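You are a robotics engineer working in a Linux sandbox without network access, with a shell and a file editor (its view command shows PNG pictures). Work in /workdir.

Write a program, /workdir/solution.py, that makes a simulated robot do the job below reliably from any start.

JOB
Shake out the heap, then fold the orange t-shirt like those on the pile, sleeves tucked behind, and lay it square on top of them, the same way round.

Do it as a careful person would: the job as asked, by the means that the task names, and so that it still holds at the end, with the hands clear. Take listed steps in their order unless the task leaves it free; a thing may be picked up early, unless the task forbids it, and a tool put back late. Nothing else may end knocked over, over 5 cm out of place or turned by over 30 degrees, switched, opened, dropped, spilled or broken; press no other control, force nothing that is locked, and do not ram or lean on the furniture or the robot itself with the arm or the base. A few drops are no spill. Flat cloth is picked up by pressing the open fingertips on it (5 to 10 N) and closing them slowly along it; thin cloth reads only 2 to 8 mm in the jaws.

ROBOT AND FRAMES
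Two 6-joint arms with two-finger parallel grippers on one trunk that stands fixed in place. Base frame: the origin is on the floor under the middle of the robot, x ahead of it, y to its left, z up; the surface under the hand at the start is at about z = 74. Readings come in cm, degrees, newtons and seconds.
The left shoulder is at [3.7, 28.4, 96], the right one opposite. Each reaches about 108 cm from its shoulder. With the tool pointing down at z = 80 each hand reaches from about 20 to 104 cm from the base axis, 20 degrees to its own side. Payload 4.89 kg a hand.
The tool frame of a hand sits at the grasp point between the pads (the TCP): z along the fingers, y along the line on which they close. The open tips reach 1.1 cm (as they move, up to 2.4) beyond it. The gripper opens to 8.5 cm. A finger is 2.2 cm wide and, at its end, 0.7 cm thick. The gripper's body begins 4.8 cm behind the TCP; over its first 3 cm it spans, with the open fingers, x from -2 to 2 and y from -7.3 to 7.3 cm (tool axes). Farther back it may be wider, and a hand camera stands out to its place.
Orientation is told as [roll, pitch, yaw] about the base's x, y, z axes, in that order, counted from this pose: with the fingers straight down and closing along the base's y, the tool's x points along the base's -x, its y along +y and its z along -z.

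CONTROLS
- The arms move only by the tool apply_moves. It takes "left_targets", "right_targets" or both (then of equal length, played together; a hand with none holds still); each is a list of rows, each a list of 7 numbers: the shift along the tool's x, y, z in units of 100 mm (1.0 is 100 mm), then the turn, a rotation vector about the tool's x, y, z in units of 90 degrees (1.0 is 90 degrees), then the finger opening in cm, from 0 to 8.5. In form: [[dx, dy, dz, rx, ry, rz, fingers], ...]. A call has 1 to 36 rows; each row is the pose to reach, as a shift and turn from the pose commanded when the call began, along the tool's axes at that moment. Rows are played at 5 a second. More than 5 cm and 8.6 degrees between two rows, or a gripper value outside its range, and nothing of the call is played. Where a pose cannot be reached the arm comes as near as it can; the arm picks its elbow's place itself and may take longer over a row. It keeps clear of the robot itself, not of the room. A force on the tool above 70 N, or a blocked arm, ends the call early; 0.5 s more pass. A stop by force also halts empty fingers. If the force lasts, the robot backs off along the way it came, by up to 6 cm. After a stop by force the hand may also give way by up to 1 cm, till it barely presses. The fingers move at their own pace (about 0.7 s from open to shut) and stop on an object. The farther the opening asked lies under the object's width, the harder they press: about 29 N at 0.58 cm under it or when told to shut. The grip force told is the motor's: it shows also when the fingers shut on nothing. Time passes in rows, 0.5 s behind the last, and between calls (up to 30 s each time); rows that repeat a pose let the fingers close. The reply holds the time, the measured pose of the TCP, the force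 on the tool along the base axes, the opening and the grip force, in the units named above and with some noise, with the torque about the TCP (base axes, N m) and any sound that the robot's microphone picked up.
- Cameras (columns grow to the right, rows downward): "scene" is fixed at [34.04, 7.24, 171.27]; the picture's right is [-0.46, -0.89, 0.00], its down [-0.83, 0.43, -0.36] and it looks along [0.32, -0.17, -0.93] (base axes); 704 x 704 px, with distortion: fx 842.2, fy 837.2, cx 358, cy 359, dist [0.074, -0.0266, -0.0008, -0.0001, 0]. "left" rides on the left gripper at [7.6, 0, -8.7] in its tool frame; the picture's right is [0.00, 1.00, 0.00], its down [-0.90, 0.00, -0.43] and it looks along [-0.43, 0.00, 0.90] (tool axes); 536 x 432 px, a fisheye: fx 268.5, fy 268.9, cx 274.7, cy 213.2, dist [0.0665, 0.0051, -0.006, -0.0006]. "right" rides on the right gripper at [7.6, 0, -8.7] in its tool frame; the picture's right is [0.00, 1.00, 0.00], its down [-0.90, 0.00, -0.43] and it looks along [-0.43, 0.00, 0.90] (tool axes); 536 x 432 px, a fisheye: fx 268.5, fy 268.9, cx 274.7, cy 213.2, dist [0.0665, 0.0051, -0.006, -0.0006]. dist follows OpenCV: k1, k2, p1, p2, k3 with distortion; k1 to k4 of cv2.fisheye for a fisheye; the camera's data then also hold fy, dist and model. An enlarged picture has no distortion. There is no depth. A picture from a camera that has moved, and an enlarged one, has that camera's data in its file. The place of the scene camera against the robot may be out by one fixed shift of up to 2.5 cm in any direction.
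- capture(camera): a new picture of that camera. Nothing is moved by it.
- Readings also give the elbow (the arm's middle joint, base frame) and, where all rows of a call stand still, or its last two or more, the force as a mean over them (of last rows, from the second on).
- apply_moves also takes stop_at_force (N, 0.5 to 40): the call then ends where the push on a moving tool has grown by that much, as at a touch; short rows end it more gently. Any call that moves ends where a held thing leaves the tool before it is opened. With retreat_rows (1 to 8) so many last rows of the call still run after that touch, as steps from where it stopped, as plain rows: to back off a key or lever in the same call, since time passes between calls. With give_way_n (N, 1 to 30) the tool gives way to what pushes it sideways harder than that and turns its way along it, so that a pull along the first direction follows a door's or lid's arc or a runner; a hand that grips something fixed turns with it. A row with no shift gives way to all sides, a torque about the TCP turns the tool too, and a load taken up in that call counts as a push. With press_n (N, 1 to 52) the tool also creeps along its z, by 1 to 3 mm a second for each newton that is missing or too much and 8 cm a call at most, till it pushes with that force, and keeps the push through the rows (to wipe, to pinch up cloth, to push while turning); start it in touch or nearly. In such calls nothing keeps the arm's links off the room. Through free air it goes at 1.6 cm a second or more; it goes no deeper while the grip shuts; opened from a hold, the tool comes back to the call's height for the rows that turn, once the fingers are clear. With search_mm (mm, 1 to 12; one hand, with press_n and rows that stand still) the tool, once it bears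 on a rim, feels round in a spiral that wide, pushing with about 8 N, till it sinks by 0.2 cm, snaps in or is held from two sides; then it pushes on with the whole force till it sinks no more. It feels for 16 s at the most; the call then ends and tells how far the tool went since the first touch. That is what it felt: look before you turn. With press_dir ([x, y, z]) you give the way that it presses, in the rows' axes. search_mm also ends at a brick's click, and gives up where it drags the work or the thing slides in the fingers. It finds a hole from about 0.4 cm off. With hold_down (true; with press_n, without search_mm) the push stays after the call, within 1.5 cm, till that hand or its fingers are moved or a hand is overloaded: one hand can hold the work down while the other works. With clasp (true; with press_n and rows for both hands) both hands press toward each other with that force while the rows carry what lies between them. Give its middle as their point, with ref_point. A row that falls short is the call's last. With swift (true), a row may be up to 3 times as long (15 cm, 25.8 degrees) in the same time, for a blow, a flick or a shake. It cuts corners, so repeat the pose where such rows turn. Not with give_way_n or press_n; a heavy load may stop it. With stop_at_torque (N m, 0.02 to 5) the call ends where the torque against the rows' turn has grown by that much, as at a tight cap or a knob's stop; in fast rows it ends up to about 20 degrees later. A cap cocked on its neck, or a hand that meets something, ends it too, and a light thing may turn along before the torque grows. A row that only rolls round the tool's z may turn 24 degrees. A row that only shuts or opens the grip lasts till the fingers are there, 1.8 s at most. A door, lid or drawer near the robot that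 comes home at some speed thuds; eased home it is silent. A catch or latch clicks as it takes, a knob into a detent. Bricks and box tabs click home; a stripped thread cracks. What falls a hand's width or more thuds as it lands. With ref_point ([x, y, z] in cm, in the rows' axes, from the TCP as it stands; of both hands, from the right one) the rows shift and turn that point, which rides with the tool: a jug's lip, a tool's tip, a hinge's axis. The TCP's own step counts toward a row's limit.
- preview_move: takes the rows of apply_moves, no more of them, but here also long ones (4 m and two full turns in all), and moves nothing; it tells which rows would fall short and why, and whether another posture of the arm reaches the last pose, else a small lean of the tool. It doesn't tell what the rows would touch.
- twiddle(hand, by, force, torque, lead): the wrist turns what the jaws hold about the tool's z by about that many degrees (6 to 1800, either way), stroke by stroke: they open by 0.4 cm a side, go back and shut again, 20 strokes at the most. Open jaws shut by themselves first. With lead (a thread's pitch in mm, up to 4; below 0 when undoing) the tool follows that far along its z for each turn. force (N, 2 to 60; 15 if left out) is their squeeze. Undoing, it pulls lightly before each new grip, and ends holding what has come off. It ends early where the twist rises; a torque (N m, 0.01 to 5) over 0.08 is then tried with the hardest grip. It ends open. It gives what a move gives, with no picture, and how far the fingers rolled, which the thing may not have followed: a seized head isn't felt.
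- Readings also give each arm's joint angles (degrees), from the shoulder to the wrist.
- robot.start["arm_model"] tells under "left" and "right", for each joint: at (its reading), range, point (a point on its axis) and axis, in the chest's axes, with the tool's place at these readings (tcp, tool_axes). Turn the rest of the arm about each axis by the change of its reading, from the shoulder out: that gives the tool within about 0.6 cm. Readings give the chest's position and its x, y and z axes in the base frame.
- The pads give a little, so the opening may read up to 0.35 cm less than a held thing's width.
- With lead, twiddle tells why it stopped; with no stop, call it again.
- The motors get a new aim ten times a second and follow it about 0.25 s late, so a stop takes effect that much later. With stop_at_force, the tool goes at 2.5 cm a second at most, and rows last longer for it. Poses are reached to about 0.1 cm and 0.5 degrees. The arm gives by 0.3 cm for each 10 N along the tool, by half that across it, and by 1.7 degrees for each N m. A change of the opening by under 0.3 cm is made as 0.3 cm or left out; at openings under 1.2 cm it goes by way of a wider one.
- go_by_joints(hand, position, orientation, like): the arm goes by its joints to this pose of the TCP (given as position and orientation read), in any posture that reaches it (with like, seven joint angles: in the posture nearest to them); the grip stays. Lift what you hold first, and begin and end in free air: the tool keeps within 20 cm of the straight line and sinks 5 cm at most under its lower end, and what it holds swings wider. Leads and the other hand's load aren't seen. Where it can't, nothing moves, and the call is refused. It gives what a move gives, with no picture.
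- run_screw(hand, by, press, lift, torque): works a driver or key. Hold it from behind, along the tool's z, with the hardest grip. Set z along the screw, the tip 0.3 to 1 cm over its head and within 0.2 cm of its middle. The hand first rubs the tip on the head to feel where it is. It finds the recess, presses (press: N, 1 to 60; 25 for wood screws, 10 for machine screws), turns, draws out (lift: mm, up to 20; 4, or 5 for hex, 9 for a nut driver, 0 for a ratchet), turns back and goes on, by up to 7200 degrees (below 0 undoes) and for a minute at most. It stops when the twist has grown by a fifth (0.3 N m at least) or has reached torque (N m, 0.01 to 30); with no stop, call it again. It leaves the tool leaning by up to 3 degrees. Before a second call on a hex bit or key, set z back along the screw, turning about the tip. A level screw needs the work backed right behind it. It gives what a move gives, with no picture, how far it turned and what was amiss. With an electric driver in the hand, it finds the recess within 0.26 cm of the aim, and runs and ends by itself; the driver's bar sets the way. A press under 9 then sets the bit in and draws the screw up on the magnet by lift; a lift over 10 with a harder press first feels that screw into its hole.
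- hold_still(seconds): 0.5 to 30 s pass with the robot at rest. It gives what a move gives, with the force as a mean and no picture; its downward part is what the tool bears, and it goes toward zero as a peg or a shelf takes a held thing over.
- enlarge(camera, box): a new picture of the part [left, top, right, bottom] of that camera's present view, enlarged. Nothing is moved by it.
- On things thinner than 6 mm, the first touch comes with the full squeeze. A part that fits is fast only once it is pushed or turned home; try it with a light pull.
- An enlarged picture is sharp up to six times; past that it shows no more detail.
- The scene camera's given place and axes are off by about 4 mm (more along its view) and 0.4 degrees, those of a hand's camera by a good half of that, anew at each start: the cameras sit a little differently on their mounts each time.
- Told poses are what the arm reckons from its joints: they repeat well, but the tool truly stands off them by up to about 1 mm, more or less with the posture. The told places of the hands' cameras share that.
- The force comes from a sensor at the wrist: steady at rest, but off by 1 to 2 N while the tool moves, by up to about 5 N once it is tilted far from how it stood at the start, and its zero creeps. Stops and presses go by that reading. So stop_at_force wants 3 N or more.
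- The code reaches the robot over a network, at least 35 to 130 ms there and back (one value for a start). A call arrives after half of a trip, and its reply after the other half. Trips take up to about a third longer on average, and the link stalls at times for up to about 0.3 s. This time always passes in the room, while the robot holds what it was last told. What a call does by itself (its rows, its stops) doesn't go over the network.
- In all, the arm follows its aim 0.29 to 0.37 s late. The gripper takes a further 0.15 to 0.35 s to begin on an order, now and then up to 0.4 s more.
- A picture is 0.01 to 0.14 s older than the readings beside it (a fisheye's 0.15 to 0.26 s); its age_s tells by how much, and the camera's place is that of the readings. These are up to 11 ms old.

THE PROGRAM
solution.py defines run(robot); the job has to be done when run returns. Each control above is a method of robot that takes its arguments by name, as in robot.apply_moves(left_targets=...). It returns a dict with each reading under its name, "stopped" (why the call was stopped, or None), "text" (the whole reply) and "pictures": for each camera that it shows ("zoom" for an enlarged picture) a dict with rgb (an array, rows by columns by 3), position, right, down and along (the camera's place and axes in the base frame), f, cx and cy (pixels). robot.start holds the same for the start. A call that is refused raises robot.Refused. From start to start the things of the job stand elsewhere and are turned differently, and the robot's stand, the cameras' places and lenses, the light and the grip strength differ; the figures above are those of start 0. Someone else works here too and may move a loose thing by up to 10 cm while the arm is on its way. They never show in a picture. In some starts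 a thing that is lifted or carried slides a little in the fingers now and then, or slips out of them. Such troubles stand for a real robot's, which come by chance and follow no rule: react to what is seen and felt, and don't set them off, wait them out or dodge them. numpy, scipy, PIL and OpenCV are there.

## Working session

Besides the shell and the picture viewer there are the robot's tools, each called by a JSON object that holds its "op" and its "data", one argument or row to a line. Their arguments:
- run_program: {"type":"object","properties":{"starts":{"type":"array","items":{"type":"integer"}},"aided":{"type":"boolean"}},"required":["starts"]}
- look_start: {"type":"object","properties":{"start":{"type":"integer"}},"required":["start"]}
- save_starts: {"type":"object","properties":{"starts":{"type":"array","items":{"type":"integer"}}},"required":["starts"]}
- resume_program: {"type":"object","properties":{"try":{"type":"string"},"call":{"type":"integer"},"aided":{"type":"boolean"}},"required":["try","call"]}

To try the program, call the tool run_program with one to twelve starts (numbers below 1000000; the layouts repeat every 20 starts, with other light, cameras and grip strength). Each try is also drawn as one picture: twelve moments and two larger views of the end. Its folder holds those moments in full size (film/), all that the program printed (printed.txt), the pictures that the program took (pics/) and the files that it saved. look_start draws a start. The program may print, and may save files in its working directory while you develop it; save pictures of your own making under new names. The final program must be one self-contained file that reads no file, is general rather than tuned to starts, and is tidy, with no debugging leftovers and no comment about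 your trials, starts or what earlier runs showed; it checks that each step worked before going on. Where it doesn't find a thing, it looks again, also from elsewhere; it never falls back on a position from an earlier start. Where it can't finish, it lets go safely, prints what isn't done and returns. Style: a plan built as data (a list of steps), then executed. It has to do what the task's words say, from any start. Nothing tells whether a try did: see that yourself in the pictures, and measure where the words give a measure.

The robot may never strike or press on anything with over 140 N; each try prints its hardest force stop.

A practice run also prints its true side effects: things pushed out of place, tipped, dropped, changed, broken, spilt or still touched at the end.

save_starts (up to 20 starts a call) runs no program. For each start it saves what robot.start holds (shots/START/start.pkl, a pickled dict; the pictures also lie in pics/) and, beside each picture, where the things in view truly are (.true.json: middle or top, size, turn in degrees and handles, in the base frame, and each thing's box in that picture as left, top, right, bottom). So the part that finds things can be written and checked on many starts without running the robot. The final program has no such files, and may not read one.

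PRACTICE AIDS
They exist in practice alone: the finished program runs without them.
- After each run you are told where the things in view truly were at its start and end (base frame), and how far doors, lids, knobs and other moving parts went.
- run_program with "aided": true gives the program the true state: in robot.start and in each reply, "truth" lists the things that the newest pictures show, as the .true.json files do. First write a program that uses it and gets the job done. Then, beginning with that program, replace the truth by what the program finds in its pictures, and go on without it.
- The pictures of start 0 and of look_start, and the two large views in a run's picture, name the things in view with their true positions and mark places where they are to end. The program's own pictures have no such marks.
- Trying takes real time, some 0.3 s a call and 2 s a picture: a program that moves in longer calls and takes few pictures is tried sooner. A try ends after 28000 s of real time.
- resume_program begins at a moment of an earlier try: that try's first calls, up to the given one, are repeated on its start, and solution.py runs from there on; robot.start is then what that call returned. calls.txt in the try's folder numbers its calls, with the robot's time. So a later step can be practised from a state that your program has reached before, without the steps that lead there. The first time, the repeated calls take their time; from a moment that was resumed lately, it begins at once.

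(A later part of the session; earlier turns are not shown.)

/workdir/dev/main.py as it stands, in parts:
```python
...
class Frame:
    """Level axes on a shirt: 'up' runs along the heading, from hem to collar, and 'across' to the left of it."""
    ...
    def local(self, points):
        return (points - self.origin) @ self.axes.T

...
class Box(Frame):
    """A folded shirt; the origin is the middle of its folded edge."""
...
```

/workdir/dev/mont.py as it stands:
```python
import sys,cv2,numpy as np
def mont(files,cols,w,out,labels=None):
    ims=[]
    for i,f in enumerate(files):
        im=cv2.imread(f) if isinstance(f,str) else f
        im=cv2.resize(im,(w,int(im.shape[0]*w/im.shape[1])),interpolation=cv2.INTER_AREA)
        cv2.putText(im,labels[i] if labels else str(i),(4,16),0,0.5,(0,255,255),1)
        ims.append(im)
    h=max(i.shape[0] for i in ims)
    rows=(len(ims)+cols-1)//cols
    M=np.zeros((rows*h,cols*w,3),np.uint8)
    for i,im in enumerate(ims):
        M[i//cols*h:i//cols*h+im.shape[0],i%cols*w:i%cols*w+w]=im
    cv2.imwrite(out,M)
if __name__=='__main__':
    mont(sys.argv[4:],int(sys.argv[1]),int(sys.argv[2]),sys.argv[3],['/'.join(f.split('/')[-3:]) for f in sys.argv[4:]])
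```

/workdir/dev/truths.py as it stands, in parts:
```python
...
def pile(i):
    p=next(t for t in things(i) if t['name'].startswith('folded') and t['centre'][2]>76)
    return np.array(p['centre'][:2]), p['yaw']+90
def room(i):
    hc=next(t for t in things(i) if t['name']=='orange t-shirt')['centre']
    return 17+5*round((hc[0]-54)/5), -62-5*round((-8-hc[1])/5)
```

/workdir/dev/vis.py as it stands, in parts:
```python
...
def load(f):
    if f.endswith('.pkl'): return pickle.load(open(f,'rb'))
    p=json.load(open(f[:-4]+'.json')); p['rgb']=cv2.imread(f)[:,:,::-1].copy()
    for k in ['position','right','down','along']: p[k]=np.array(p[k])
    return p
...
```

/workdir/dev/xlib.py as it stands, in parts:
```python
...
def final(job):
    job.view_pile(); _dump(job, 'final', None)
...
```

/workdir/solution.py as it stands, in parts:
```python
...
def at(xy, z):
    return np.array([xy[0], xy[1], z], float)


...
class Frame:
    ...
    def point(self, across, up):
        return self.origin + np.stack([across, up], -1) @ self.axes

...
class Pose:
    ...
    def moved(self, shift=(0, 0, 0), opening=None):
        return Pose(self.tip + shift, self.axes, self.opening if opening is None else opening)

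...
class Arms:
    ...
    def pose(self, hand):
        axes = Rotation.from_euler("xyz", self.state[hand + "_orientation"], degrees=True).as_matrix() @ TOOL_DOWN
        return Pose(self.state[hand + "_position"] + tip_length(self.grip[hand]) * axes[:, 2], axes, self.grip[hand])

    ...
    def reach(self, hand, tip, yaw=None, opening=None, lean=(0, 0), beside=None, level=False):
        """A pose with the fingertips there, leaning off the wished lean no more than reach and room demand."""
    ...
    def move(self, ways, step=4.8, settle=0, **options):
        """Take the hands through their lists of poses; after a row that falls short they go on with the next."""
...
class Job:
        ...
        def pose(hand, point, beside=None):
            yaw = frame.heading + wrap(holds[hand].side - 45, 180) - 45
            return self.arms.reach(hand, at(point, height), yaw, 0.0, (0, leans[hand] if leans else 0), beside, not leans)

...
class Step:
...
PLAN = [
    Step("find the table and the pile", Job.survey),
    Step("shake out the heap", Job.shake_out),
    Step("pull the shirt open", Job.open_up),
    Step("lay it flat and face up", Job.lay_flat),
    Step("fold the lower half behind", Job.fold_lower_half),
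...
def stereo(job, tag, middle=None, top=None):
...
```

View /tmp/w/a.png

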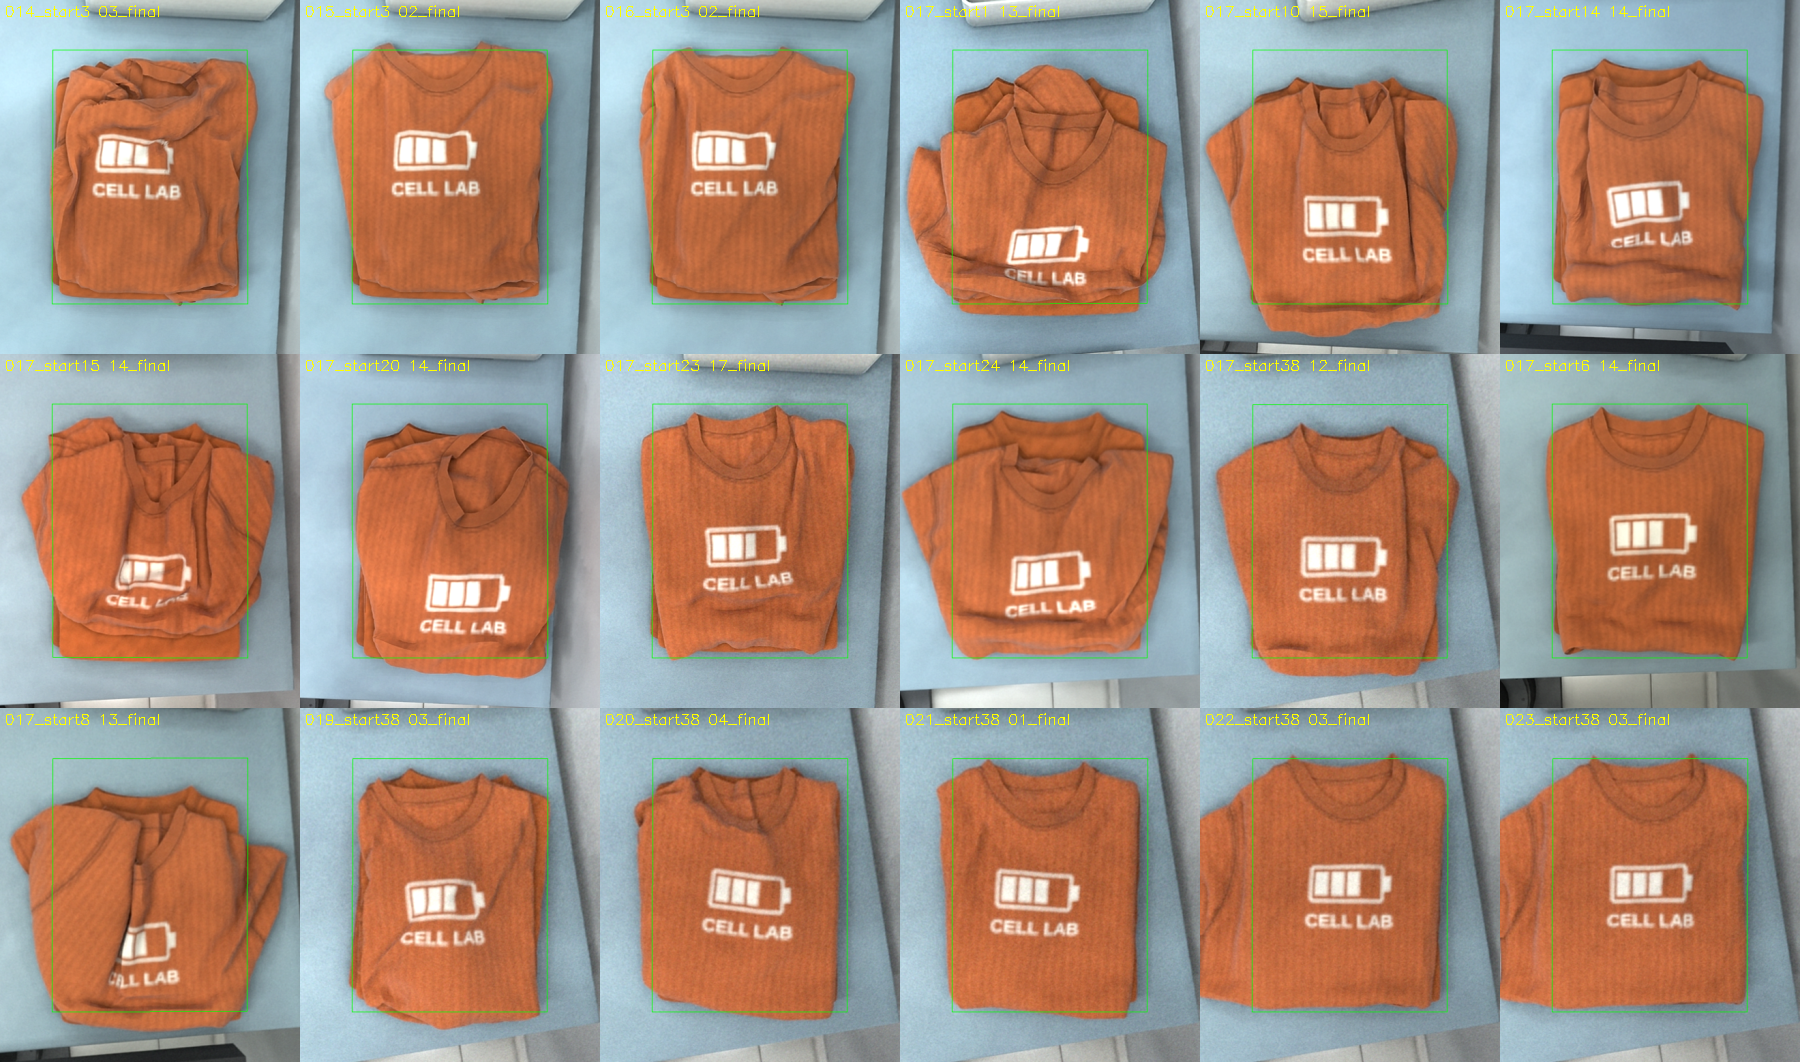

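```bash
cd /workdir; sed -n '/def lay_on_pile/,/^@dataclass/p' dev/src_v021/d_job.py | cut -c1-190; for f in x1 x2 x2b; do echo "=== $f"; cut -c1-190 dev/$f.py | tail -32; done; cat dev/truths.py; python3 - <<'E'
import sys; sys.path.insert(0,'dev')
import truths
for s in range(20): print(s, truths.pile(s))
E
```

```text
    def lay_on_pile(self):
        arms = self.arms
        self.measure_pile()
        self.look(1.6)
        packet, pile, top = self.shirt.box(), self.pile, self.pile_top
        wide, hang = CARRY_HALF_SPAN, packet.length - 4
        poses = self.hold_edge(packet, CARRY_INSET, TABLE_TOP + 1.1, wide)[0]
        poses = {h: pose.moved(opening=CARRY_OPENING) for h, pose in poses.items()}
        arms.yaw = {h: -90 * SIDE[h] for h in HANDS}
        arms.move({h: [poses[h].moved((0, 4 * SIDE[h], 20)), poses[h].moved((0, 0, 7))] for h in HANDS})
        self.close_on(poses)

        for start, narrow in zip(np.linspace(hang + 2, hang - 6, 9), wide - CARRY_SQUEEZE * np.linspace(2, 0, 9).clip(0, 1)):
            if self.hold_edge(pile, start, top + hang + 2, narrow)[1] < 0.2:
                break
        over = np.r_[packet.point(0, hang), packet.heading], np.r_[pile.point(0, start), pile.heading]
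        lift = [(packet, 7, TABLE_TOP + 8, wide), (packet, 21, TABLE_TOP + 22, narrow)]
        carry = [(Frame(place[:2], place[2]), 0, top + hang + 4, narrow) for place in np.linspace(*over, 6)[:-1]]
        arms.move(self.edge_ways(lift + carry + [(pile, start, top + hang + 2, narrow)]), 4, settle=3)
        lay = [(pile, CARRY_END + share * (start - CARRY_END), top + 2.3 + height * (hang - 2.3), half_span)
               for share, height, half_span in [(1, 1, narrow), (0.6, 0.66, narrow), (0.3, 0.32, wide), (0, 0, wide)]]
        self.let_go(self.edge_ways(lay), -0.8 * pile.axes[1], 3)
        self.check_stack()

    def check_stack(self):
        pile, shirt = self.pile, self.find_on_pile()
        self.shirt = shirt
        if not shirt:
            raise Setback("the shirt does not lie on the pile")


@dataclass
=== x1
STRICT = False
def configure(robot): pass
def final(job):
    job.view_pile(); _dump(job, 'final', None)
def retuck(job, side, point, goal, closing, h, inward, along, opening=3.0):
    arms, hand = job.arms, 'right'
    out, up = side * job.pile.axes[0], job.pile.axes[1]
    top = job.pile_top
    job.pinch({hand: (point, closing)}, opening, 0, height=top + 0.8)
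    peak = at(point - inward * out - along * up, top + h + 1)
    lean = arms.pose(hand).axes[:2, 2] * 57
    arms.move({hand: arms.line(hand, at(point, top + 2), peak, 2, lean)}, 3, settle=2)
    job.robot.capture(camera='scene')
    job.let_go({hand: arms.line(hand, peak, at(goal, top + 2), 2, lean)}, 1.0 * out + 0.5 * up, 3)
def run(robot):
    job = Job(robot); restore(job); job.pile_top = 77.9
    fr = Frame(np.array([57.7, -40.3]), 3.0)
    retuck(job, 1, fr.point(13.0, 14.5), fr.point(12.5, 14.8), 93, 14, 11, 3)
    final(job)
    retuck(job, -1, fr.point(-12.0, 15.0), fr.point(-12, 15.3), 3, 13, 9, 2)
    final(job)
=== x2
    lift = [(packet, 7, floor + 8, p), (packet, 21, floor + 22, p)]
    carry = [(Frame(place[:2], place[2]), 0, top + hang + 3, p) for place in np.linspace(*over, 6 if floor < 75 else 2)]
    ways = self.edge_ways(lift + carry)
    far = self.hold_edge(pile, start, top + hang + 2, p)[0]
    for h in HANDS: ways[h][-1].axes = far[h].axes
    arms.move(ways, 4, settle=4)
    lay = [(pile, CARRY_END + share * (start - CARRY_END), top + 2.3 + height * (hang - 2.3), half_span)
           for share, height, half_span in [(1, 1.05, p), (1, 0.93, p), (0.92, 0.85, p - late), (0.6, 0.58, p - late), (0.3, 0.29, p), (0, 0, p)]]
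    ways = self.edge_ways(lay); up = pile.axes[1]
    arms.move(ways, 3.9)
    ends = {h: way[-1] for h, way in ways.items()}
    if release == 0:
        self.let_go({h: [e] for h, e in ends.items()}, -0.8 * up, 3)
    elif release == 1:
        arms.move({h: [e.moved(at(-back * up, rise), 4.0) for back, rise in [(0, -0.4), (0.3, -0.6), (0.6, -0.6), (3, -0.7), (4.8, -0.7), (4.6, 3), (1, 8), (0, 11)]] for h, e in ends.items()
    else:
        ends = {h: e.moved(at(0.8 * up, -1.0)) for h, e in ends.items()}
        arms.move({h: [e] for h, e in ends.items()})
        arms.play({h: [e.moved(at(-0.1 * o * up, -0.3), o) for o in (0, 0, 2, 4, 6, 7.5, 7.5)] for h, e in ends.items()}, press_n=3)
        arms.move({h: [arms.pose(h).moved((0, 0, 11))] for h in HANDS})
    self.find_on_pile()
def lay_on_pile(self):
    self.measure_pile(); self.look(1.6)
    packet = self.shirt.box(); floor = TABLE_TOP
    for k, v in enumerate(self.var[2]):
        try:
            transfer(self, packet, floor, release=(k + list(VARIANTS).index(self.layout)) % 3, **v)
        except Setback as e:
            print('Could not transfer', e); self.put_down(); return
        packet = Box(self.pile.point(0, 0.3), self.pile.heading + 1.2, packet.width, min(packet.length, 37)); floor = 77.9
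        if self.arms.state['clock'] > 340: break
PLAN[-1].action = lay_on_pile
=== x2b
    lift = [(packet, 7, floor + 8, p), (packet, 21, floor + 22, p)]
    carry = [(Frame(place[:2], place[2]), 0, top + hang + 3, p) for place in np.linspace(*over, 6 if floor < 75 else 2)]
    ways = self.edge_ways(lift + carry)
    far = self.hold_edge(pile, start, top + hang + 2, p)[0]
    for h in HANDS: ways[h][-1].axes = far[h].axes
    arms.move(ways, 4, settle=4)
    lay = [(pile, CARRY_END + share * (start - CARRY_END), top + 2.3 + height * (hang - 2.3), half_span)
           for share, height, half_span in [(1, 1.05, p), (1, 0.93, p), (0.92, 0.85, p - late), (0.6, 0.58, p - late), (0.3, 0.29, p), (0, 0, p)]]
    ways = self.edge_ways(lay); up = pile.axes[1]
    arms.move(ways, 3.9)
    ends = {h: way[-1] for h, way in ways.items()}
    if release == 0:
        self.let_go({h: [e] for h, e in ends.items()}, -0.8 * up, 3)
    elif release == 1:
        arms.move({h: [e.moved(at(-back * up, rise), 4.0) for back, rise in [(0, -0.4), (0.3, -0.6), (0.6, -0.6), (3, -0.7), (4.8, -0.7), (4.6, 3), (1, 8), (0, 11)]] for h, e in ends.items()
    else:
        ends = {h: e.moved(at(0.8 * up, -1.0)) for h, e in ends.items()}
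        arms.move({h: [e] for h, e in ends.items()})
        arms.play({h: [e.moved(at(-0.1 * o * up, -0.3), o) for o in (0, 0, 2, 4, 6, 7.5, 7.5)] for h, e in ends.items()}, press_n=3)
        arms.move({h: [arms.pose(h).moved((0, 0, 11))] for h in HANDS})
    self.find_on_pile()
def lay_on_pile(self):
    self.measure_pile(); self.look(1.6)
    packet = self.shirt.box(); floor = TABLE_TOP
    for k, v in enumerate(self.var[2]):
        try:
            transfer(self, packet, floor, release=(k + list(VARIANTS).index(self.layout)) % 3, **v)
        except Setback as e:
            print('Could not transfer', e); self.put_down(); return
        packet = Box(self.pile.point(0, 0.3), self.pile.heading + 1.2, packet.width, min(packet.length, 37)); floor = 77.9
        if self.arms.state['clock'] > 340: break
PLAN[-1].action = lay_on_pile
import json, numpy as np
def things(i):
    return sum([json.load(open(f'/workdir/shots/{i%20}/pics/000_{c}.true.json'))['things'] for c in ['scene','left','right']],[])
def pile(i):
    p=next(t for t in things(i) if t['name'].startswith('folded') and t['centre'][2]>76)
    return np.array(p['centre'][:2]), p['yaw']+90
def room(i):
    hc=next(t for t in things(i) if t['name']=='orange t-shirt')['centre']
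    return 17+5*round((hc[0]-54)/5), -62-5*round((-8-hc[1])/5)
0 (array([ 50.4, -45.7]), 2.0)
1 (array([ 46. , -46.1]), -5.0)
2 (array([ 40.8, -44.2]), -5.0)
3 (array([ 57.7, -40.3]), 3.0)
4 (array([ 51.7, -54.5]), -3.0)
5 (array([ 47.6, -44.6]), 15.0)
6 (array([ 45.6, -45. ]), -2.0)
7 (array([ 41.3, -49.3]), -3.0)
8 (array([ 42. , -43.7]), -5.0)
9 (array([ 41.1, -46.8]), 0.0)
10 (array([ 44. , -40.5]), 3.0)
11 (array([ 44.7, -44.8]), 2.0)
12 (array([ 45.6, -52. ]), -8.0)
13 (array([ 41.2, -43.3]), 1.0)
14 (array([ 41.9, -42.1]), 2.0)
15 (array([ 49.3, -45.6]), -3.0)
16 (array([ 44.2, -58.3]), -4.0)
17 (array([ 53.4, -43.4]), -1.0)
18 (array([ 53.3, -51.6]), -9.0)
19 (array([ 43.8, -59.8]), 2.0)
```

```bash
cd /workdir; cat > /tmp/w/bias.py <<'E'
import sys, glob, pickle, re
sys.path.insert(0,'/workdir/dev')
import numpy as np, truths
from main import *
first=True
for d in sorted(glob.glob('runs/%s_*'%sys.argv[1])):
    fs=sorted(glob.glob(d+'/look*final.pkl'))
    if not fs: continue
    D=pickle.load(open(fs[-1],'rb')); s=int(re.search(r'start(\d+)',d)[1])
    c,h=truths.pile(s); fr=Frame(c,h); pb=Box(**D['pile'])
    sh=next(t for t in D['truth'] if t['name']=='orange t-shirt')
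    ps=[t for t in D['truth'] if t['name'].startswith('folded')]
    if first: print(sh); print(ps[:1]); first=False
    print(s,'vis pile',fr.local(pb.middle).round(1),'dh %.1f'%(pb.heading-h),'true pile now',[(fr.local(np.array(p['centre'][:2])).round(1).tolist(),p['yaw']+90-h) for p in ps],
      'shirt',fr.local(np.array(sh['centre'][:2])).round(1),'neck',fr.local(np.array(sh['neck'][:2])).round(1),sh.get('size'),sh['top_z'])
E
python3 /tmp/w/bias.py 041 | cut -c1-700; python3 /tmp/w/bias.py 040 | tail -n +3 | cut -c1-260
```

```text
{'name': 'orange t-shirt', 'centre': [49.0, -46.2, 79.4], 'corners': [[33.2, -34.8, 80.2], [34.5, -60.0, 80.8], [67.4, -57.6, 78.2], [65.0, -32.2, 80.9]], 'top_z': 83.1, 'own_corners': [[60.9, -45.4, 78.7], [60.0, -47.9, 78.7], [53.3, -45.5, 79.5], [53.8, -44.0, 80.0]], 'lies_open': 0.27, 'neck': [66.8, -44.0, 78.1]}
[]
140 vis pile [-0.2 -0.1] dh -0.5 true pile now [] shirt [-0.5 -1.4] neck [ 1.1 16.4] None 83.1
141 vis pile [ 0.1 -0.3] dh -1.5 true pile now [] shirt [-1.2 -0.8] neck [ 0.1 17.3] None 83.0
142 vis pile [-0.1 -0.3] dh -1.6 true pile now [] shirt [-0.8 -1.3] neck [ 0.6 16.2] None 82.6
143 vis pile [ 0.  -0.1] dh -0.9 true pile now [] shirt [-1.3 -2. ] neck [ 0.4 15.6] None 83.0
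147 vis pile [ 0.2 -0.2] dh -1.3 true pile now [] shirt [-1.1 -1. ] neck [-1.3 16. ] None 82.0
148 vis pile [-0.2 -0.3] dh -0.7 true pile now [] shirt [-0.5 -0.7] neck [ 0.6 16.6] None 82.6
150 vis pile [-0.1 -0.1] dh -1.2 true pile now [] shirt [-1.  -1.3] neck [-0.7 16.9] None 83.7
153 vis pile [-0.3 -0.6] dh -0.6 true pile now [] shirt [-0.8 -0.8] neck [ 0.3 16.3] None 82.4
154 vis pile [0.1 0.2] dh -1.4 true pile now [] shirt [-0.8 -1.1] neck [-0.7 16.3] None 82.4
155 vis pile [-0.2 -0.3] dh -1.2 true pile now [] shirt [-1.6 -2.2] neck [-0.4 16.6] None 83.9
157 vis pile [-1.1 -0.1] dh -3.2 true pile now [] shirt [-2.1 -1.6] neck [-1.2 16. ] None 83.9
159 vis pile [ 0.1 -0.2] dh -0.9 true pile now [] shirt [ 0.2 -0.6] neck [ 1.2 15.7] None 82.7
120 vis pile [-0.2 -0.4] dh -0.5 true pile now [] shirt [-1.4 -1.6] neck [ 0.2 15.9] None 82.9
124 vis pile [ 0.1 -0. ] dh -1.7 true pile now [] shirt [-0.5 -1.7] neck [-0.8 15.2] None 82.8
125 vis pile [ 0.1 -0.1] dh -1.4 true pile now [] shirt [ 0.4 -0.4] neck [-0.6 16.6] None 81.7
126 vis pile [-0.2  0.4] dh -1.2 true pile now [] shirt [-1.6 -0.7] neck [-0.1 16. ] None 83.3
127 vis pile [-0.3 -0.1] dh -0.8 true pile now [] shirt [ 2.9 -2.3] neck [-1.2 16.5] None 82.5
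129 vis pile [0.  0.1] dh -1.0 true pile now [] shirt [ 0.6 -0.4] neck [-0.2 17. ] None 81.7
131 vis pile [ 0.6 -0. ] dh -1.3 true pile now [] shirt [-0.9 -0.8] neck [-0.6 16.8] None 82.0
132 vis pile [ 0.2 -0. ] dh -1.6 true pile now [] shirt [-1.5 -0.8] neck [ 1.  16.2] None 82.1
134 vis pile [-0.1 -0.2] dh -1.5 true pile now [] shirt [-0.4 -0.4] neck [ 0.8 17.5] None 83.2
136 vis pile [-0.3 -0.7] dh -0.7 true pile now [] shirt [-0.4 -1.8] neck [ 1.5 15.2] None 82.3
138 vis pile [ 0.1 -0.1] dh -1.6 true pile now [] shirt [-1.  -1.5] neck [-0.3 17.2] None 84.1
139 vis pile [-0.4 -0.5] dh -1.1 true pile now [] shirt [ 1.3 -0.9] neck [ 2.4 15.4] None 83.1
```

```bash
cd /workdir; cat dev/stereo.py; cat /tmp/w/st.py | head -50; ls runs/041_start150/film; ls runs/*/stereo* 2>/dev/null | head -20; grep -h "^LOOK" runs/041_start150/printed.txt | sed 's/(\[\[.*\]\], /(/' 
```

```text
def stereo(job, tag, middle=None, top=None):
    import pickle
    arms = job.arms; pics = []
    middle = job.pile.middle if middle is None else middle; top = top or job.room.pile_top
    corners = middle + np.array([(-22, -19), (22, -19), (22, 21), (-22, 21)])
    arms.move({'left': [arms.reach('left', (42, 30 + max(middle[1], -12) + 14, 135), 0, WIDE_OPEN)]})
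    for dx, dy, lean in (4, 2, (-8, -2)), (4, 16, (-8, -18)), (20, 6, (-26, -6)):
        arms.move({'right': [arms.reach('right', at(middle + (dx + 4, dy), top + 44), 0, WIDE_OPEN, lean)]}, settle=3)
        p = job.robot.capture(camera='right')['pictures']['right']
        pics.append(job.enlarged('right', p, corners, top))
    pickle.dump(dict(pics=pics, middle=middle, top=top, heading=job.pile.heading, truth=job.robot.shirt()), open('stereo_%02d_%s.pkl' % (job.robot.k, tag), 'wb'))
    print('STEREO', tag, job.robot.shirt() and job.robot.shirt()['top_z'])
"""usage: st.py cols width globs : rectified picture + height map"""
import sys,glob,pickle,os; sys.path[:0]=['/workdir/dev','/tmp/w']
from main import *
from mont import mont
RES=0.15
def heights(D,half=(21,23)):
    fr=Frame(D['middle'],D['heading']); U,V=np.meshgrid(np.arange(half[0],-half[0],-RES),np.arange(half[1],-half[1],-RES)); G=fr.point(U,V)
    zs=np.arange(-4.4,9,0.2); S=[]; rgb=[]
    for z in zs:
        vs=[top_view(p,D['top']+z,G) for p in D['pics']]; rgb.append(vs[0]); n=[]
        for v in vs:
            g=np.log(v.astype(np.float32).sum(-1)+10); g=cv2.GaussianBlur(g,(0,0),1.0)-cv2.GaussianBlur(g,(0,0),6); n.append(g/np.sqrt(cv2.GaussianBlur(g*g,(0,0),5)+1e-5))
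        S.append(cv2.GaussianBlur(n[0]*n[1]+n[0]*n[2]+n[1]*n[2],(0,0),6)/3)
    S=np.array(S); C=(1-S)[:,::3,::3]; T=np.zeros_like(C); pen=np.minimum(0.035*np.abs(np.arange(len(zs))[:,None]-np.arange(len(zs)))**1.3,1.0).astype(np.float32)
    for ax in 1,2:
        for sg in 1,-1:
            c=np.moveaxis(C,ax,0)[::sg]; t=np.moveaxis(T,ax,0)[::sg]; L=c[0]
            for i in range(len(c)):
                L=c[i]+(L[None]+pen[:,:,None]).min(1); L-=L.min(0); t[i]+=L
    k=cv2.resize(T.argmin(0).astype(np.float32),S.shape[:0:-1]); H=zs[0]+0.2*k
    im=np.take_along_axis(np.array(rgb),np.rint(k).astype(int)[None,...,None],0)[0]
    return im,H,U,V
if __name__=='__main__':
    ims=[];labs=[]
    for f in sum([sorted(glob.glob(p)) for p in sys.argv[3:]],[]):
        D=pickle.load(open(f,'rb')); im,H,U,V=heights(D)
        m=(abs(U)<12)&(V>-16)&(V<12); h=H[m]; t=D['truth'] and D['truth']['top_z']-D['top']
        lab=f.split('/')[-2].replace('start','')+' '+os.path.basename(f)[10:-4]; print(lab,'true top %.1f'%(t or 0),'p5/50/95/max',np.percentile(h,[5,50,95,100]).round(1),'sd %.2f'%h.std())
        c=cv2.applyColorMap(np.clip(H/6*255,0,255).astype(np.uint8),cv2.COLORMAP_TURBO)
        for lv in range(1,8): cv2.drawContours(c,cv2.findContours((H>lv).astype(np.uint8),cv2.RETR_LIST,cv2.CHAIN_APPROX_NONE)[0],-1,(0,0,0),1)
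        im=np.clip(im[...,::-1]*(185/np.median(im[m][:,0])),0,255).astype(np.uint8)
        ims.append(np.hstack([im,c])); labs.append(lab)
    mont(ims,int(sys.argv[1]),int(sys.argv[2]),'/tmp/w/a.png',labs)
00_0s.png
01_20s.png
02_38s.png
03_64s.png
04_84s.png
05_106s.png
06_128s.png
07_161s.png
08_195s.png
09_245s.png
10_291s.png
11_326s.png
runs/027_start67/stereo_00_after.pkl
runs/027_start67/stereo_00_before.pkl
runs/033_start119/stereo_22_end.pkl
runs/033_start62/stereo_12_end.pkl
runs/033_start63/stereo_31_end.pkl
runs/033_start72/stereo_12_end.pkl
runs/033_start73/stereo_10_end.pkl
runs/033_start77/stereo_12_end.pkl
runs/033_start78/stereo_09_end.pkl
runs/033_start85/stereo_38_end.pkl
runs/033_start90/stereo_12_end.pkl
runs/033_start91/stereo_12_end.pkl
runs/033_start94/stereo_12_end.pkl
LOOK 1 shakeout call 17 area 363.375 ([51.8, -7.8, 82.7], 0.1, 90.6)
LOOK 2 shakeout call 28 area 977.625 ([42.3, 7.8, 74.8], 0.29, 81.0)
LOOK 3 shakeout call 39 area 763.8125 ([60.3, 20.9, 78.8], 0.23, 82.0)
LOOK 4 openup call 51 area 1555.375 ([40.6, 45.7, 74.2], 0.46, 79.5)
LOOK 5 layflat call 63 area 2900.625 ([57.2, 35.2, 74.2], 0.84, 77.5)
LOOK 6 layflat call 73 area 1236.4375 ([52.0, -6.7, 74.2], 0.36, 80.2)
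LOOK 7 layflat call 85 area 2874.5 ([81.3, 6.2, 74.2], 0.83, 78.5)
LOOK 8 foldlowerhalf call 95 area 1722.625 ([70.3, 8.8, 74.2], 0.51, 77.7)
LOOK 9 tuckrightside call 105 area 1303.375 ([70.4, 7.9, 74.2], 0.39, 77.8)
LOOK 10 final call 119 area 1194.8125 ([61.1, -41.8, 78.1], 0.37, 82.0)
LOOK 11 final call 128 area 946.125 ([60.9, -40.3, 78.1], 0.27, 83.7)
```

View /workdir/runs/041_start150/film.png

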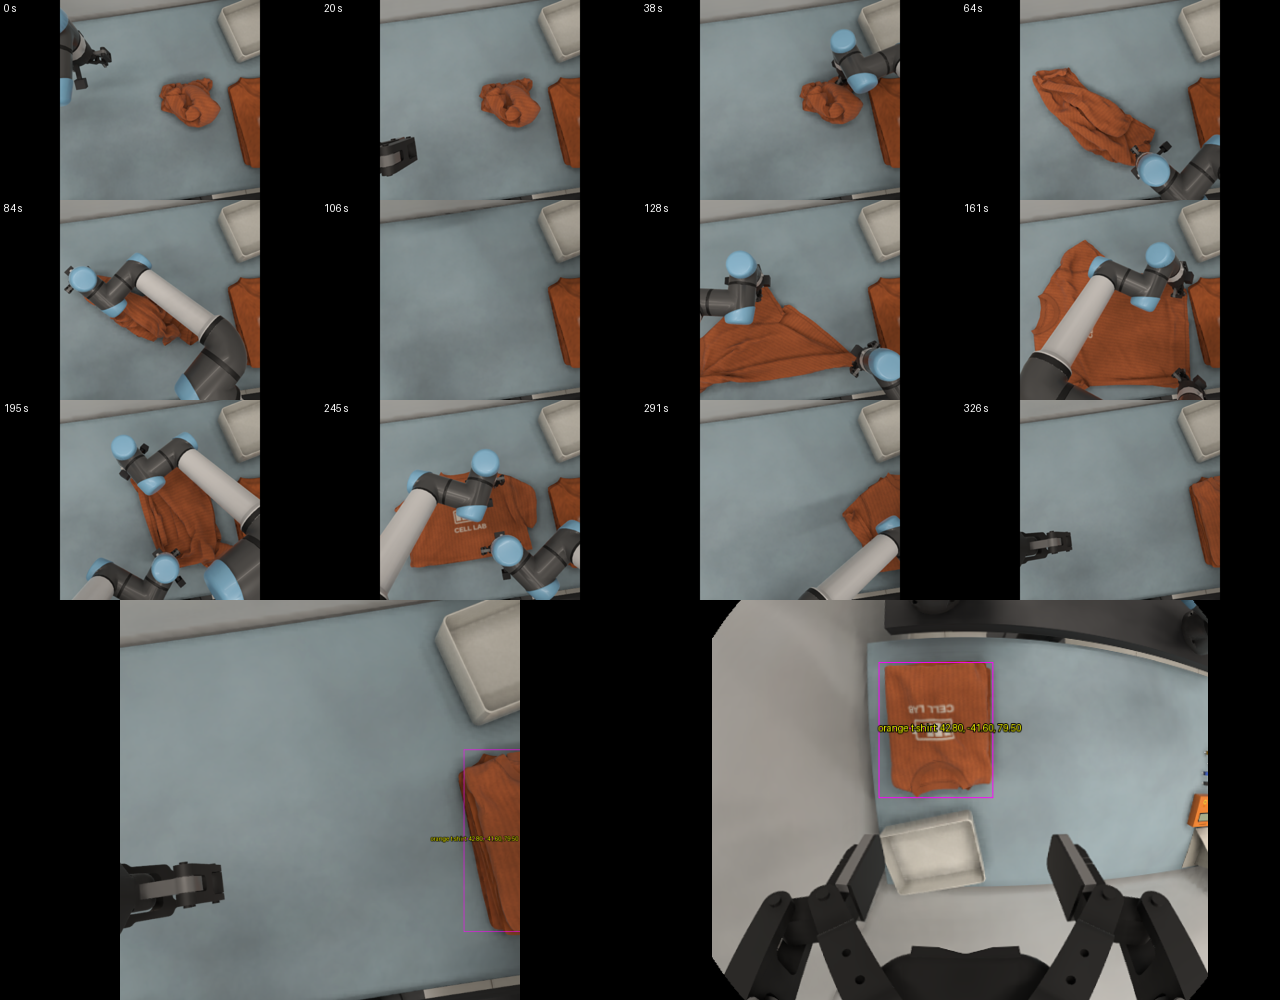

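```bash
cd /workdir; ls runs/*/stereo* | tr '\n' ' '; timeout 550 python3 /tmp/w/st.py 3 600 'runs/027*/stereo*' 'runs/033_start[67]*/stereo*' 'runs/033_start94/stereo*'; sed -n '/^STRICT/,/^import time/p' runs/027_start67/solution.py | cut -c1-200 | head -50
```

```text
runs/027_start67/stereo_00_after.pkl runs/027_start67/stereo_00_before.pkl runs/033_start119/stereo_22_end.pkl runs/033_start62/stereo_12_end.pkl runs/033_start63/stereo_31_end.pkl runs/033_start72/stereo_12_end.pkl runs/033_start73/stereo_10_end.pkl runs/033_start77/stereo_12_end.pkl runs/033_start78/stereo_09_end.pkl runs/033_start85/stereo_38_end.pkl runs/033_start90/stereo_12_end.pkl runs/033_start91/stereo_12_end.pkl runs/033_start94/stereo_12_end.pkl 027_67 after true top 5.0 p5/50/95/max [2.2 2.8 4.3 7.3] sd 0.70
027_67 before true top 4.0 p5/50/95/max [0.9 1.4 3.4 4.8] sd 0.84
033_62 end true top 5.3 p5/50/95/max [1.6 3.1 4.7 5.2] sd 1.00
033_63 end true top 5.1 p5/50/95/max [1.5 2.9 4.1 8.8] sd 1.13
033_72 end true top 5.8 p5/50/95/max [1.6 3.3 5.6 8.1] sd 1.33
033_73 end true top 5.3 p5/50/95/max [1.9 3.2 5.  7.9] sd 0.90
033_77 end true top 5.4 p5/50/95/max [-2.9  2.7  5.   8.8] sd 2.23
033_78 end true top 5.2 p5/50/95/max [1.6 2.7 4.4 8.8] sd 0.96
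033_94 end true top 6.1 p5/50/95/max [2.  3.  5.3 5.8] sd 1.04
STRICT = False
def configure(robot): pass
def resumed(job):
    restore(job)
    job.fold_depth, job.offset = 35.9, np.array([-1.5, -0.7])
    stereo(job, 'before')
    job.view_pile()
    job.tuck_left_side()
    job.view_pile()
    stereo(job, 'after')
PLAN[:] = [Step('resume', resumed)]
MOST_SETBACKS = 0


import time as _time, pickle as _pickle
```

View /tmp/w/a.png

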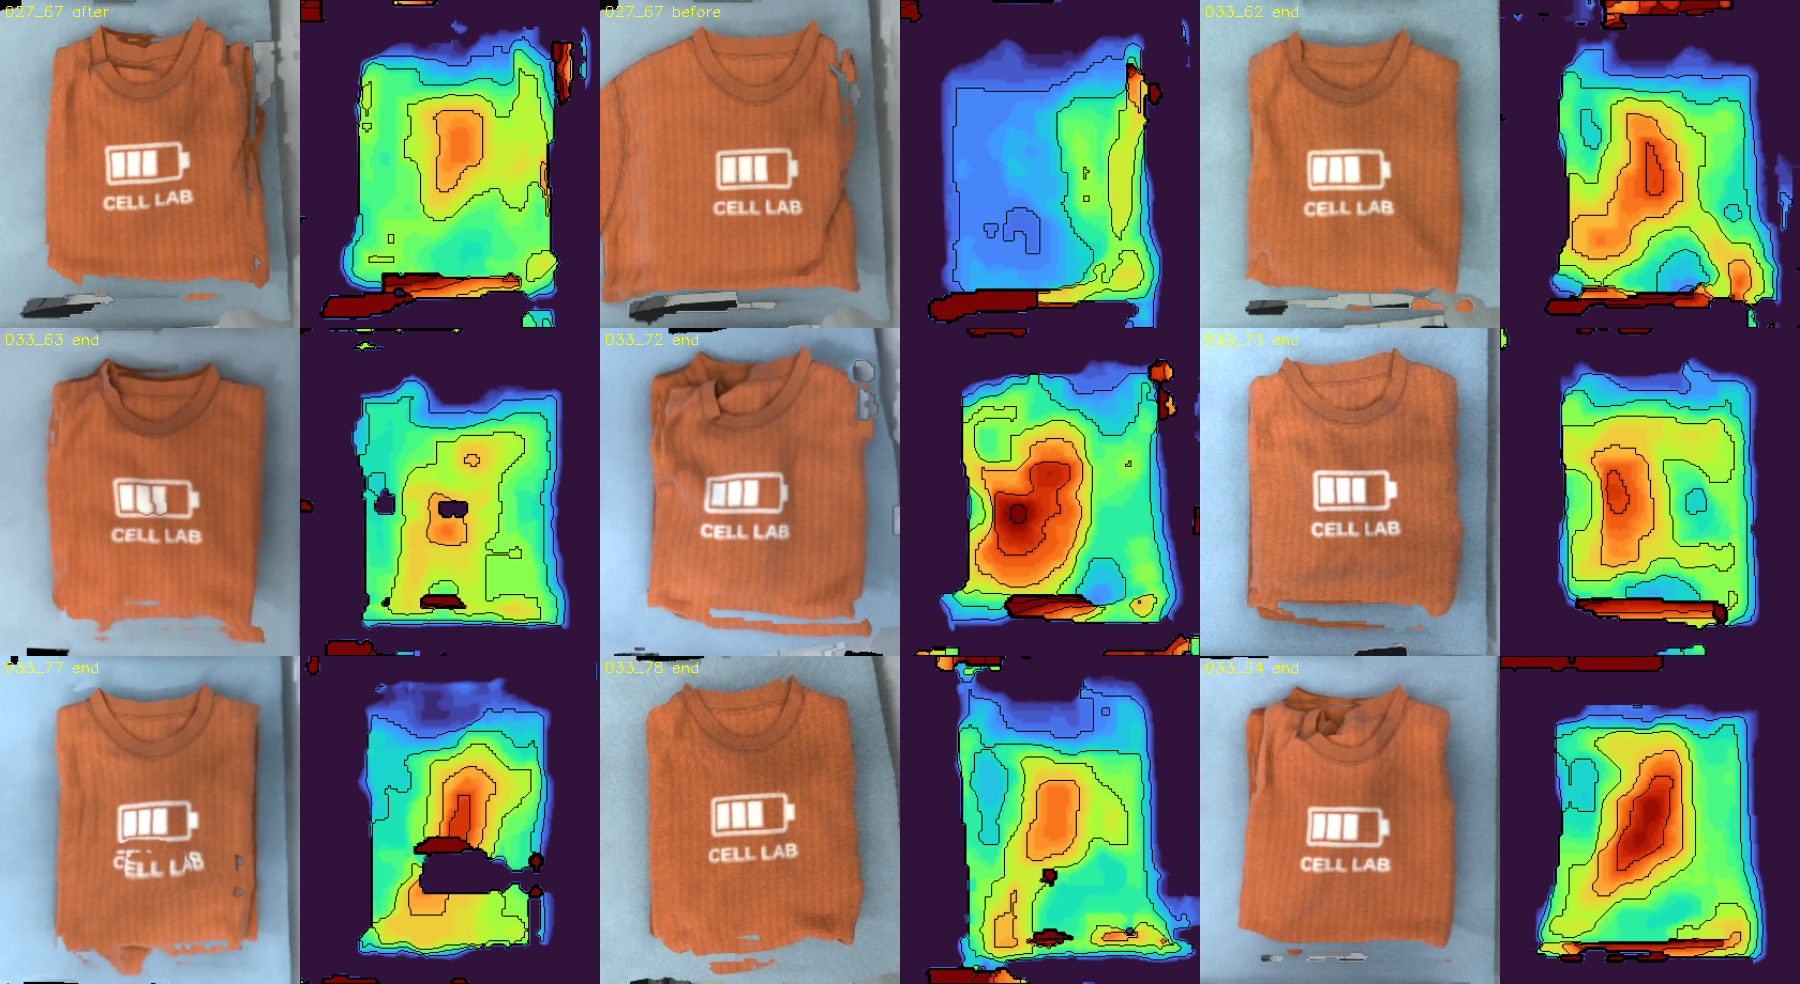

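```bash
cd /workdir; grep -l -i "def pat\|pat(\|smooth_out\|def stroke\|def iron" runs/*/solution.py | sed 's/_start.*//' | uniq | tr '\n' ' '; echo; for r in 028 029 030 031 032 034 035 036 037 038 039; do d=$(ls -d runs/${r}_*); echo "== $d"; grep -h "^LOOK" $d/printed.txt | sed 's/(\[\[.*\]\], /(/' | tail -2;  sed -n '/^STRICT/,/^import time/p' $d/solution.py | grep -i "^V *=\|VAR.*=\|P *= *dict\|P.update" | cut -c1-200; done; cat /tmp/w/v7.sh; cat dev/x7.py; cat dev/x7v.py; cat dev/mkres.py; cat /tmp/w/res.sh
```

```text
runs/013 runs/014 runs/015 runs/016 runs/017 runs/018 runs/019 runs/020 runs/021 runs/022 runs/023 runs/024 runs/025 runs/026 runs/027 runs/028 runs/029 runs/030 runs/031 runs/032 runs/033 runs/034 runs/035 runs/036 runs/037 runs/038 runs/039 runs/040 runs/041 
== runs/028_start67
LOOK 1 final call 9 area None ([58.5, -49.9, 78.1], 0.28, 82.7)
== runs/029_start67
LOOK 1 final call 9 area None ([58.6, -50.4, 78.1], 0.29, 82.7)
== runs/030_start67
LOOK 1 final call 12 area None ([59.7, -49.5, 78.1], 0.28, 83.0)
== runs/031_start67
LOOK 1 final call 9 area None ([58.4, -50.8, 78.1], 0.28, 82.6)
== runs/032_start67
LOOK 1 final call 9 area None ([58.4, -50.7, 78.1], 0.29, 82.5)
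== runs/034_start94
LOOK 1 final call 27 area None ([58.1, -42.0, 78.1], 0.28, 83.0)
V = dict(up=-8.7, travel=18.5, height=21, film=False, pull=0.0, lift=[(0.3, 0.34), (0.65, 0.67), (1, 1)], lay=[(1, 0.88), (0.65, 0.56), (0.3, 0.25)], step=3.5, rlean=0)
== runs/035_start94
LOOK 1 final call 12 area None ([56.6, -43.0, 78.7], 0.27, 83.0)
V = dict(up=-8.7, travel=18.5, height=21, film=False, pull=0.0, lift=[(0.3, 0.34), (0.65, 0.67), (1, 1)], lay=[(1, 0.88), (0.65, 0.56), (0.3, 0.25)], step=3.5, rlean=0)
== runs/036_start94
LOOK 1 final call 12 area None ([58.4, -43.0, 78.1], 0.27, 83.7)
V = dict(up=-8.7, travel=18.5, height=21, film=False, pull=0.0, lift=[(0.3, 0.34), (0.65, 0.67), (1, 1)], lay=[(1, 0.88), (0.65, 0.56), (0.3, 0.25)], step=3.5, rlean=0)
== runs/037_start94
LOOK 1 final call 9 area None ([57.6, -41.7, 78.1], 0.27, 83.0)
V = dict(up=-8.7, travel=18.5, height=21, film=False, pull=0.0, lift=[(0.3, 0.34), (0.65, 0.67), (1, 1)], lay=[(1, 0.88), (0.65, 0.56), (0.3, 0.25)], step=3.5, rlean=0, a0=3.3, side=90, opening=6.8, f
== runs/038_start94
LOOK 1 final call 9 area None ([58.3, -42.3, 78.1], 0.27, 82.7)
V = dict(up=-8.7, travel=18.5, height=21, film=False, pull=0.0, lift=[(0.3, 0.34), (0.65, 0.67), (1, 1)], lay=[(1, 0.88), (0.65, 0.56), (0.3, 0.25)], step=3.5, rlean=0, a0=3.3, side=90, opening=6.8, f
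== runs/039_start94
V = dict(up=-8.7, travel=18.5, height=21, film=False, pull=0.0, lift=[(0.3, 0.34), (0.65, 0.67), (1, 1)], lay=[(1, 0.88), (0.65, 0.56), (0.3, 0.25)], step=3.5, rlean=0, a0=3.3, side=90, opening=6.8, f
cd /workdir
case $1 in
94) P=runs/033_start94/look11_final.pkl; D=34.7; O="[-1.1, -0.3]";;
72) P=runs/033_start72/look11_final.pkl; D=35.9; O="[-0.7, -0.8]";;
67) P=runs/026_start67/look11_final.pkl; D=36.2; O="[-1.5, -0.7]";;
esac
sed "s/VARIANT/$2/; s/DEPTH/$D/; s/OFFSET/$O/" dev/x7.py > dev/x7v.py; sh dev/bx.sh x7v $P
STRICT = False
def configure(robot): pass
V = dict(up=-8.7, travel=18.5, height=21, film=False, pull=0.0, lift=[(0.3, 0.34), (0.65, 0.67), (1, 1)], lay=[(1, 0.88), (0.65, 0.56), (0.3, 0.25)], step=3.5, rlean=0, a0=3.3, side=90, opening=6.8, fwd=1, sweep=3.8, near=None)
V.update(VARIANT)
def snap(job, name):
    if not V['film']: return
    r = job.robot
    sc = r.start['pictures'].get('scene') or r.capture(camera='scene')['pictures']['scene']
    r.start['pictures']['scene'] = sc
    pts = np.array([at(c, z) for c in job.pile.corners for z in (76, 100)])
    px = project(sc, pts); box = np.r_[np.maximum(px.min(0) - 10, 0), np.minimum(px.max(0) + 10, 703)].astype(int).tolist()
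    try:
        cv2.imwrite('snap_%s_s.png' % name, r.enlarge(camera='scene', box=box)['pictures']['zoom']['rgb'][..., ::-1])
    except Exception as e: print('no scene', e)
    for h in HANDS: cv2.imwrite('snap_%s_%s.png' % (name, h[0]), r.capture(camera=h)['pictures'][h]['rgb'][..., ::-1])
def tuck(self, hand, holds, start, end, surface, travel, height):
    side = SIDE[hand]; travel, height = V['travel'], V['height']
    holds['right'] = Hold(self.pile.width / 2 - V['a0'], V['up'], V['side'], V['opening'], V['sweep'])
    if V['near']: holds['left'] = Hold(self.pile.width / 2 - V['near'][0], V['near'][1] - self.fold_depth, *V['near'][2:])
    leans = {hand: -20 * side, OTHER[hand]: V['rlean']}
    def stations(frame, shares):
        return [self.station(holds, frame.shifted(-side * inward * travel, V['fwd'] * inward), surface + 2 + up * (height - 2), leans, most_lag=24) for inward, up in shares]
    self.take_hold(holds, start, surface + 0.8); snap(self, '0')
    holds['right'].up += V['pull']
    self.arms.move(as_ways(stations(start, V['lift'])), 4, settle=2); snap(self, '1')
    last, swept = self.landing(holds, end, surface + 2, leans)
    down = stations(end, V['lay'])
    if V['film']:
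        self.arms.move(as_ways(down[:2]), V['step']); snap(self, '2')
        self.arms.move(as_ways(down[2:]), V['step']); snap(self, '3')
        down = []
    self.let_go(as_ways(down + [last]), swept, V['step'])
def resumed(job):
    restore(job)
    job.fold_depth, job.offset = DEPTH, np.array(OFFSET)
    Job.tuck = tuck
    job.tuck_left_side()
    job.view_pile(); _dump(job, 'final', None)
PLAN[:] = [Step('resume', resumed)]
MOST_SETBACKS = 0
STRICT = False
def configure(robot): pass
V = dict(up=-8.7, travel=18.5, height=21, film=False, pull=0.0, lift=[(0.3, 0.34), (0.65, 0.67), (1, 1)], lay=[(1, 0.88), (0.65, 0.56), (0.3, 0.25)], step=3.5, rlean=0, a0=3.3, side=90, opening=6.8, fwd=1, sweep=3.8, near=None)
V.update(up=-7, side=114, a0=3.9, opening=7.2, step=2, fwd=1, lay=[(1,.92),(.65,.62),(.3,.31)])
def snap(job, name):
    if not V['film']: return
    r = job.robot
    sc = r.start['pictures'].get('scene') or r.capture(camera='scene')['pictures']['scene']
    r.start['pictures']['scene'] = sc
    pts = np.array([at(c, z) for c in job.pile.corners for z in (76, 100)])
    px = project(sc, pts); box = np.r_[np.maximum(px.min(0) - 10, 0), np.minimum(px.max(0) + 10, 703)].astype(int).tolist()
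    try:
        cv2.imwrite('snap_%s_s.png' % name, r.enlarge(camera='scene', box=box)['pictures']['zoom']['rgb'][..., ::-1])
    except Exception as e: print('no scene', e)
    for h in HANDS: cv2.imwrite('snap_%s_%s.png' % (name, h[0]), r.capture(camera=h)['pictures'][h]['rgb'][..., ::-1])
def tuck(self, hand, holds, start, end, surface, travel, height):
    side = SIDE[hand]; travel, height = V['travel'], V['height']
    holds['right'] = Hold(self.pile.width / 2 - V['a0'], V['up'], V['side'], V['opening'], V['sweep'])
    if V['near']: holds['left'] = Hold(self.pile.width / 2 - V['near'][0], V['near'][1] - self.fold_depth, *V['near'][2:])
    leans = {hand: -20 * side, OTHER[hand]: V['rlean']}
    def stations(frame, shares):
        return [self.station(holds, frame.shifted(-side * inward * travel, V['fwd'] * inward), surface + 2 + up * (height - 2), leans, most_lag=24) for inward, up in shares]
    self.take_hold(holds, start, surface + 0.8); snap(self, '0')
    holds['right'].up += V['pull']
    self.arms.move(as_ways(stations(start, V['lift'])), 4, settle=2); snap(self, '1')
    last, swept = self.landing(holds, end, surface + 2, leans)
    down = stations(end, V['lay'])
    if V['film']:
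        self.arms.move(as_ways(down[:2]), V['step']); snap(self, '2')
        self.arms.move(as_ways(down[2:]), V['step']); snap(self, '3')
        down = []
    self.let_go(as_ways(down + [last]), swept, V['step'])
def resumed(job):
    restore(job)
    job.fold_depth, job.offset = 34.7, np.array([-1.1, -0.3])
    Job.tuck = tuck
    job.tuck_left_side()
    job.view_pile(); _dump(job, 'final', None)
PLAN[:] = [Step('resume', resumed)]
MOST_SETBACKS = 0
"""mkres.py look.pkl : prints code that restores the Job's knowledge"""
import sys, pickle, numpy as np
d=pickle.load(open(sys.argv[1],'rb')); p=d['pile']
print('def restore(job):')
print('    job.room.__dict__.update(%r)'%{k:float(v) for k,v in d['room'].items()})
print('    job.pile = Box(np.array(%r), %r, %r, %r)'%(p['origin'].tolist(),float(p['heading']),float(p['width']),float(p['length'])))
print('    job.room.pile_top = 77.9; job.clutter = GRID[..., 1] > job.room.left')
cd /workdir; date; grep -v '^ *$' runs/$1_*/printed.txt | grep -E "${2:-press_n|LOOK|Could|Error|reach|stopped}" | cut -c1-200 | head -40; python3 /tmp/w/fin.py 4 400 /tmp/w/a.png "runs/$1_*/look*.pkl"; python3 dev/mont.py 4 400 /tmp/w/b.png $(ls runs/$1_*/pics/*scene.png | head -4) && python3 -c "
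import cv2,numpy as np
a,b=cv2.imread('/tmp/w/a.png'),cv2.imread('/tmp/w/b.png'); cv2.imwrite('/tmp/w/a.png',np.vstack([a,b]))"
```

```bash
cd /workdir; cat dev/bx.sh; tail -4 runs/041_start150/calls.txt | cut -c1-150; cat > dev/x8.py <<'E'
STRICT = False
def configure(robot): pass
def pat(job, spots, force=10, opening=4.0):
    arms, top = job.arms, job.room.pile_top
    fr = Frame(job.pile.middle, job.pile.heading)
    for a, u in spots:
        above = arms.reach('right', at(fr.point(a, u), top + 8), 0, opening)
        arms.move({'right': [above]})
        arms.move({'right': [above.moved((0, 0, -7.6))]}, 1.0, stop_at_force=force)
        print('PAT', a, u, 'height %.2f' % (arms.pose('right').tip[2] - top))
        arms.move({'right': [above]})
def resumed(job):
    restore(job)
    stereo(job, 'a')
    pat(job, [(0, 4), (0, -1), (0, 9)])
    job.robot.k += 1; stereo(job, 'b')
    pat(job, [(8, -13), (-8, -13), (8, -5), (-8, -5), (0, -6), (8, 3), (-8, 3)])
    job.robot.k += 1; stereo(job, 'c')
PLAN[:] = [Step('resume', resumed)]
MOST_SETBACKS = 0
E
sh dev/bx.sh x8 runs/041_start150/look11_final.pkl; python3 -c "import ast;ast.parse(open('solution.py').read())"
```

```text
cd /workdir; cat dev/src/[a-d]_*.py > dev/main.py
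( cat dev/main.py dev/stereo.py; [ -n "$2" ] && python3 dev/mkres.py $2; cat dev/$1.py dev/hooks2.py ) > solution.py; python3 -m py_compile solution.py
125 322.3 s apply_moves
126 326.2 s apply_moves
127 326.2 s capture
128 326.3 s enlarge
```

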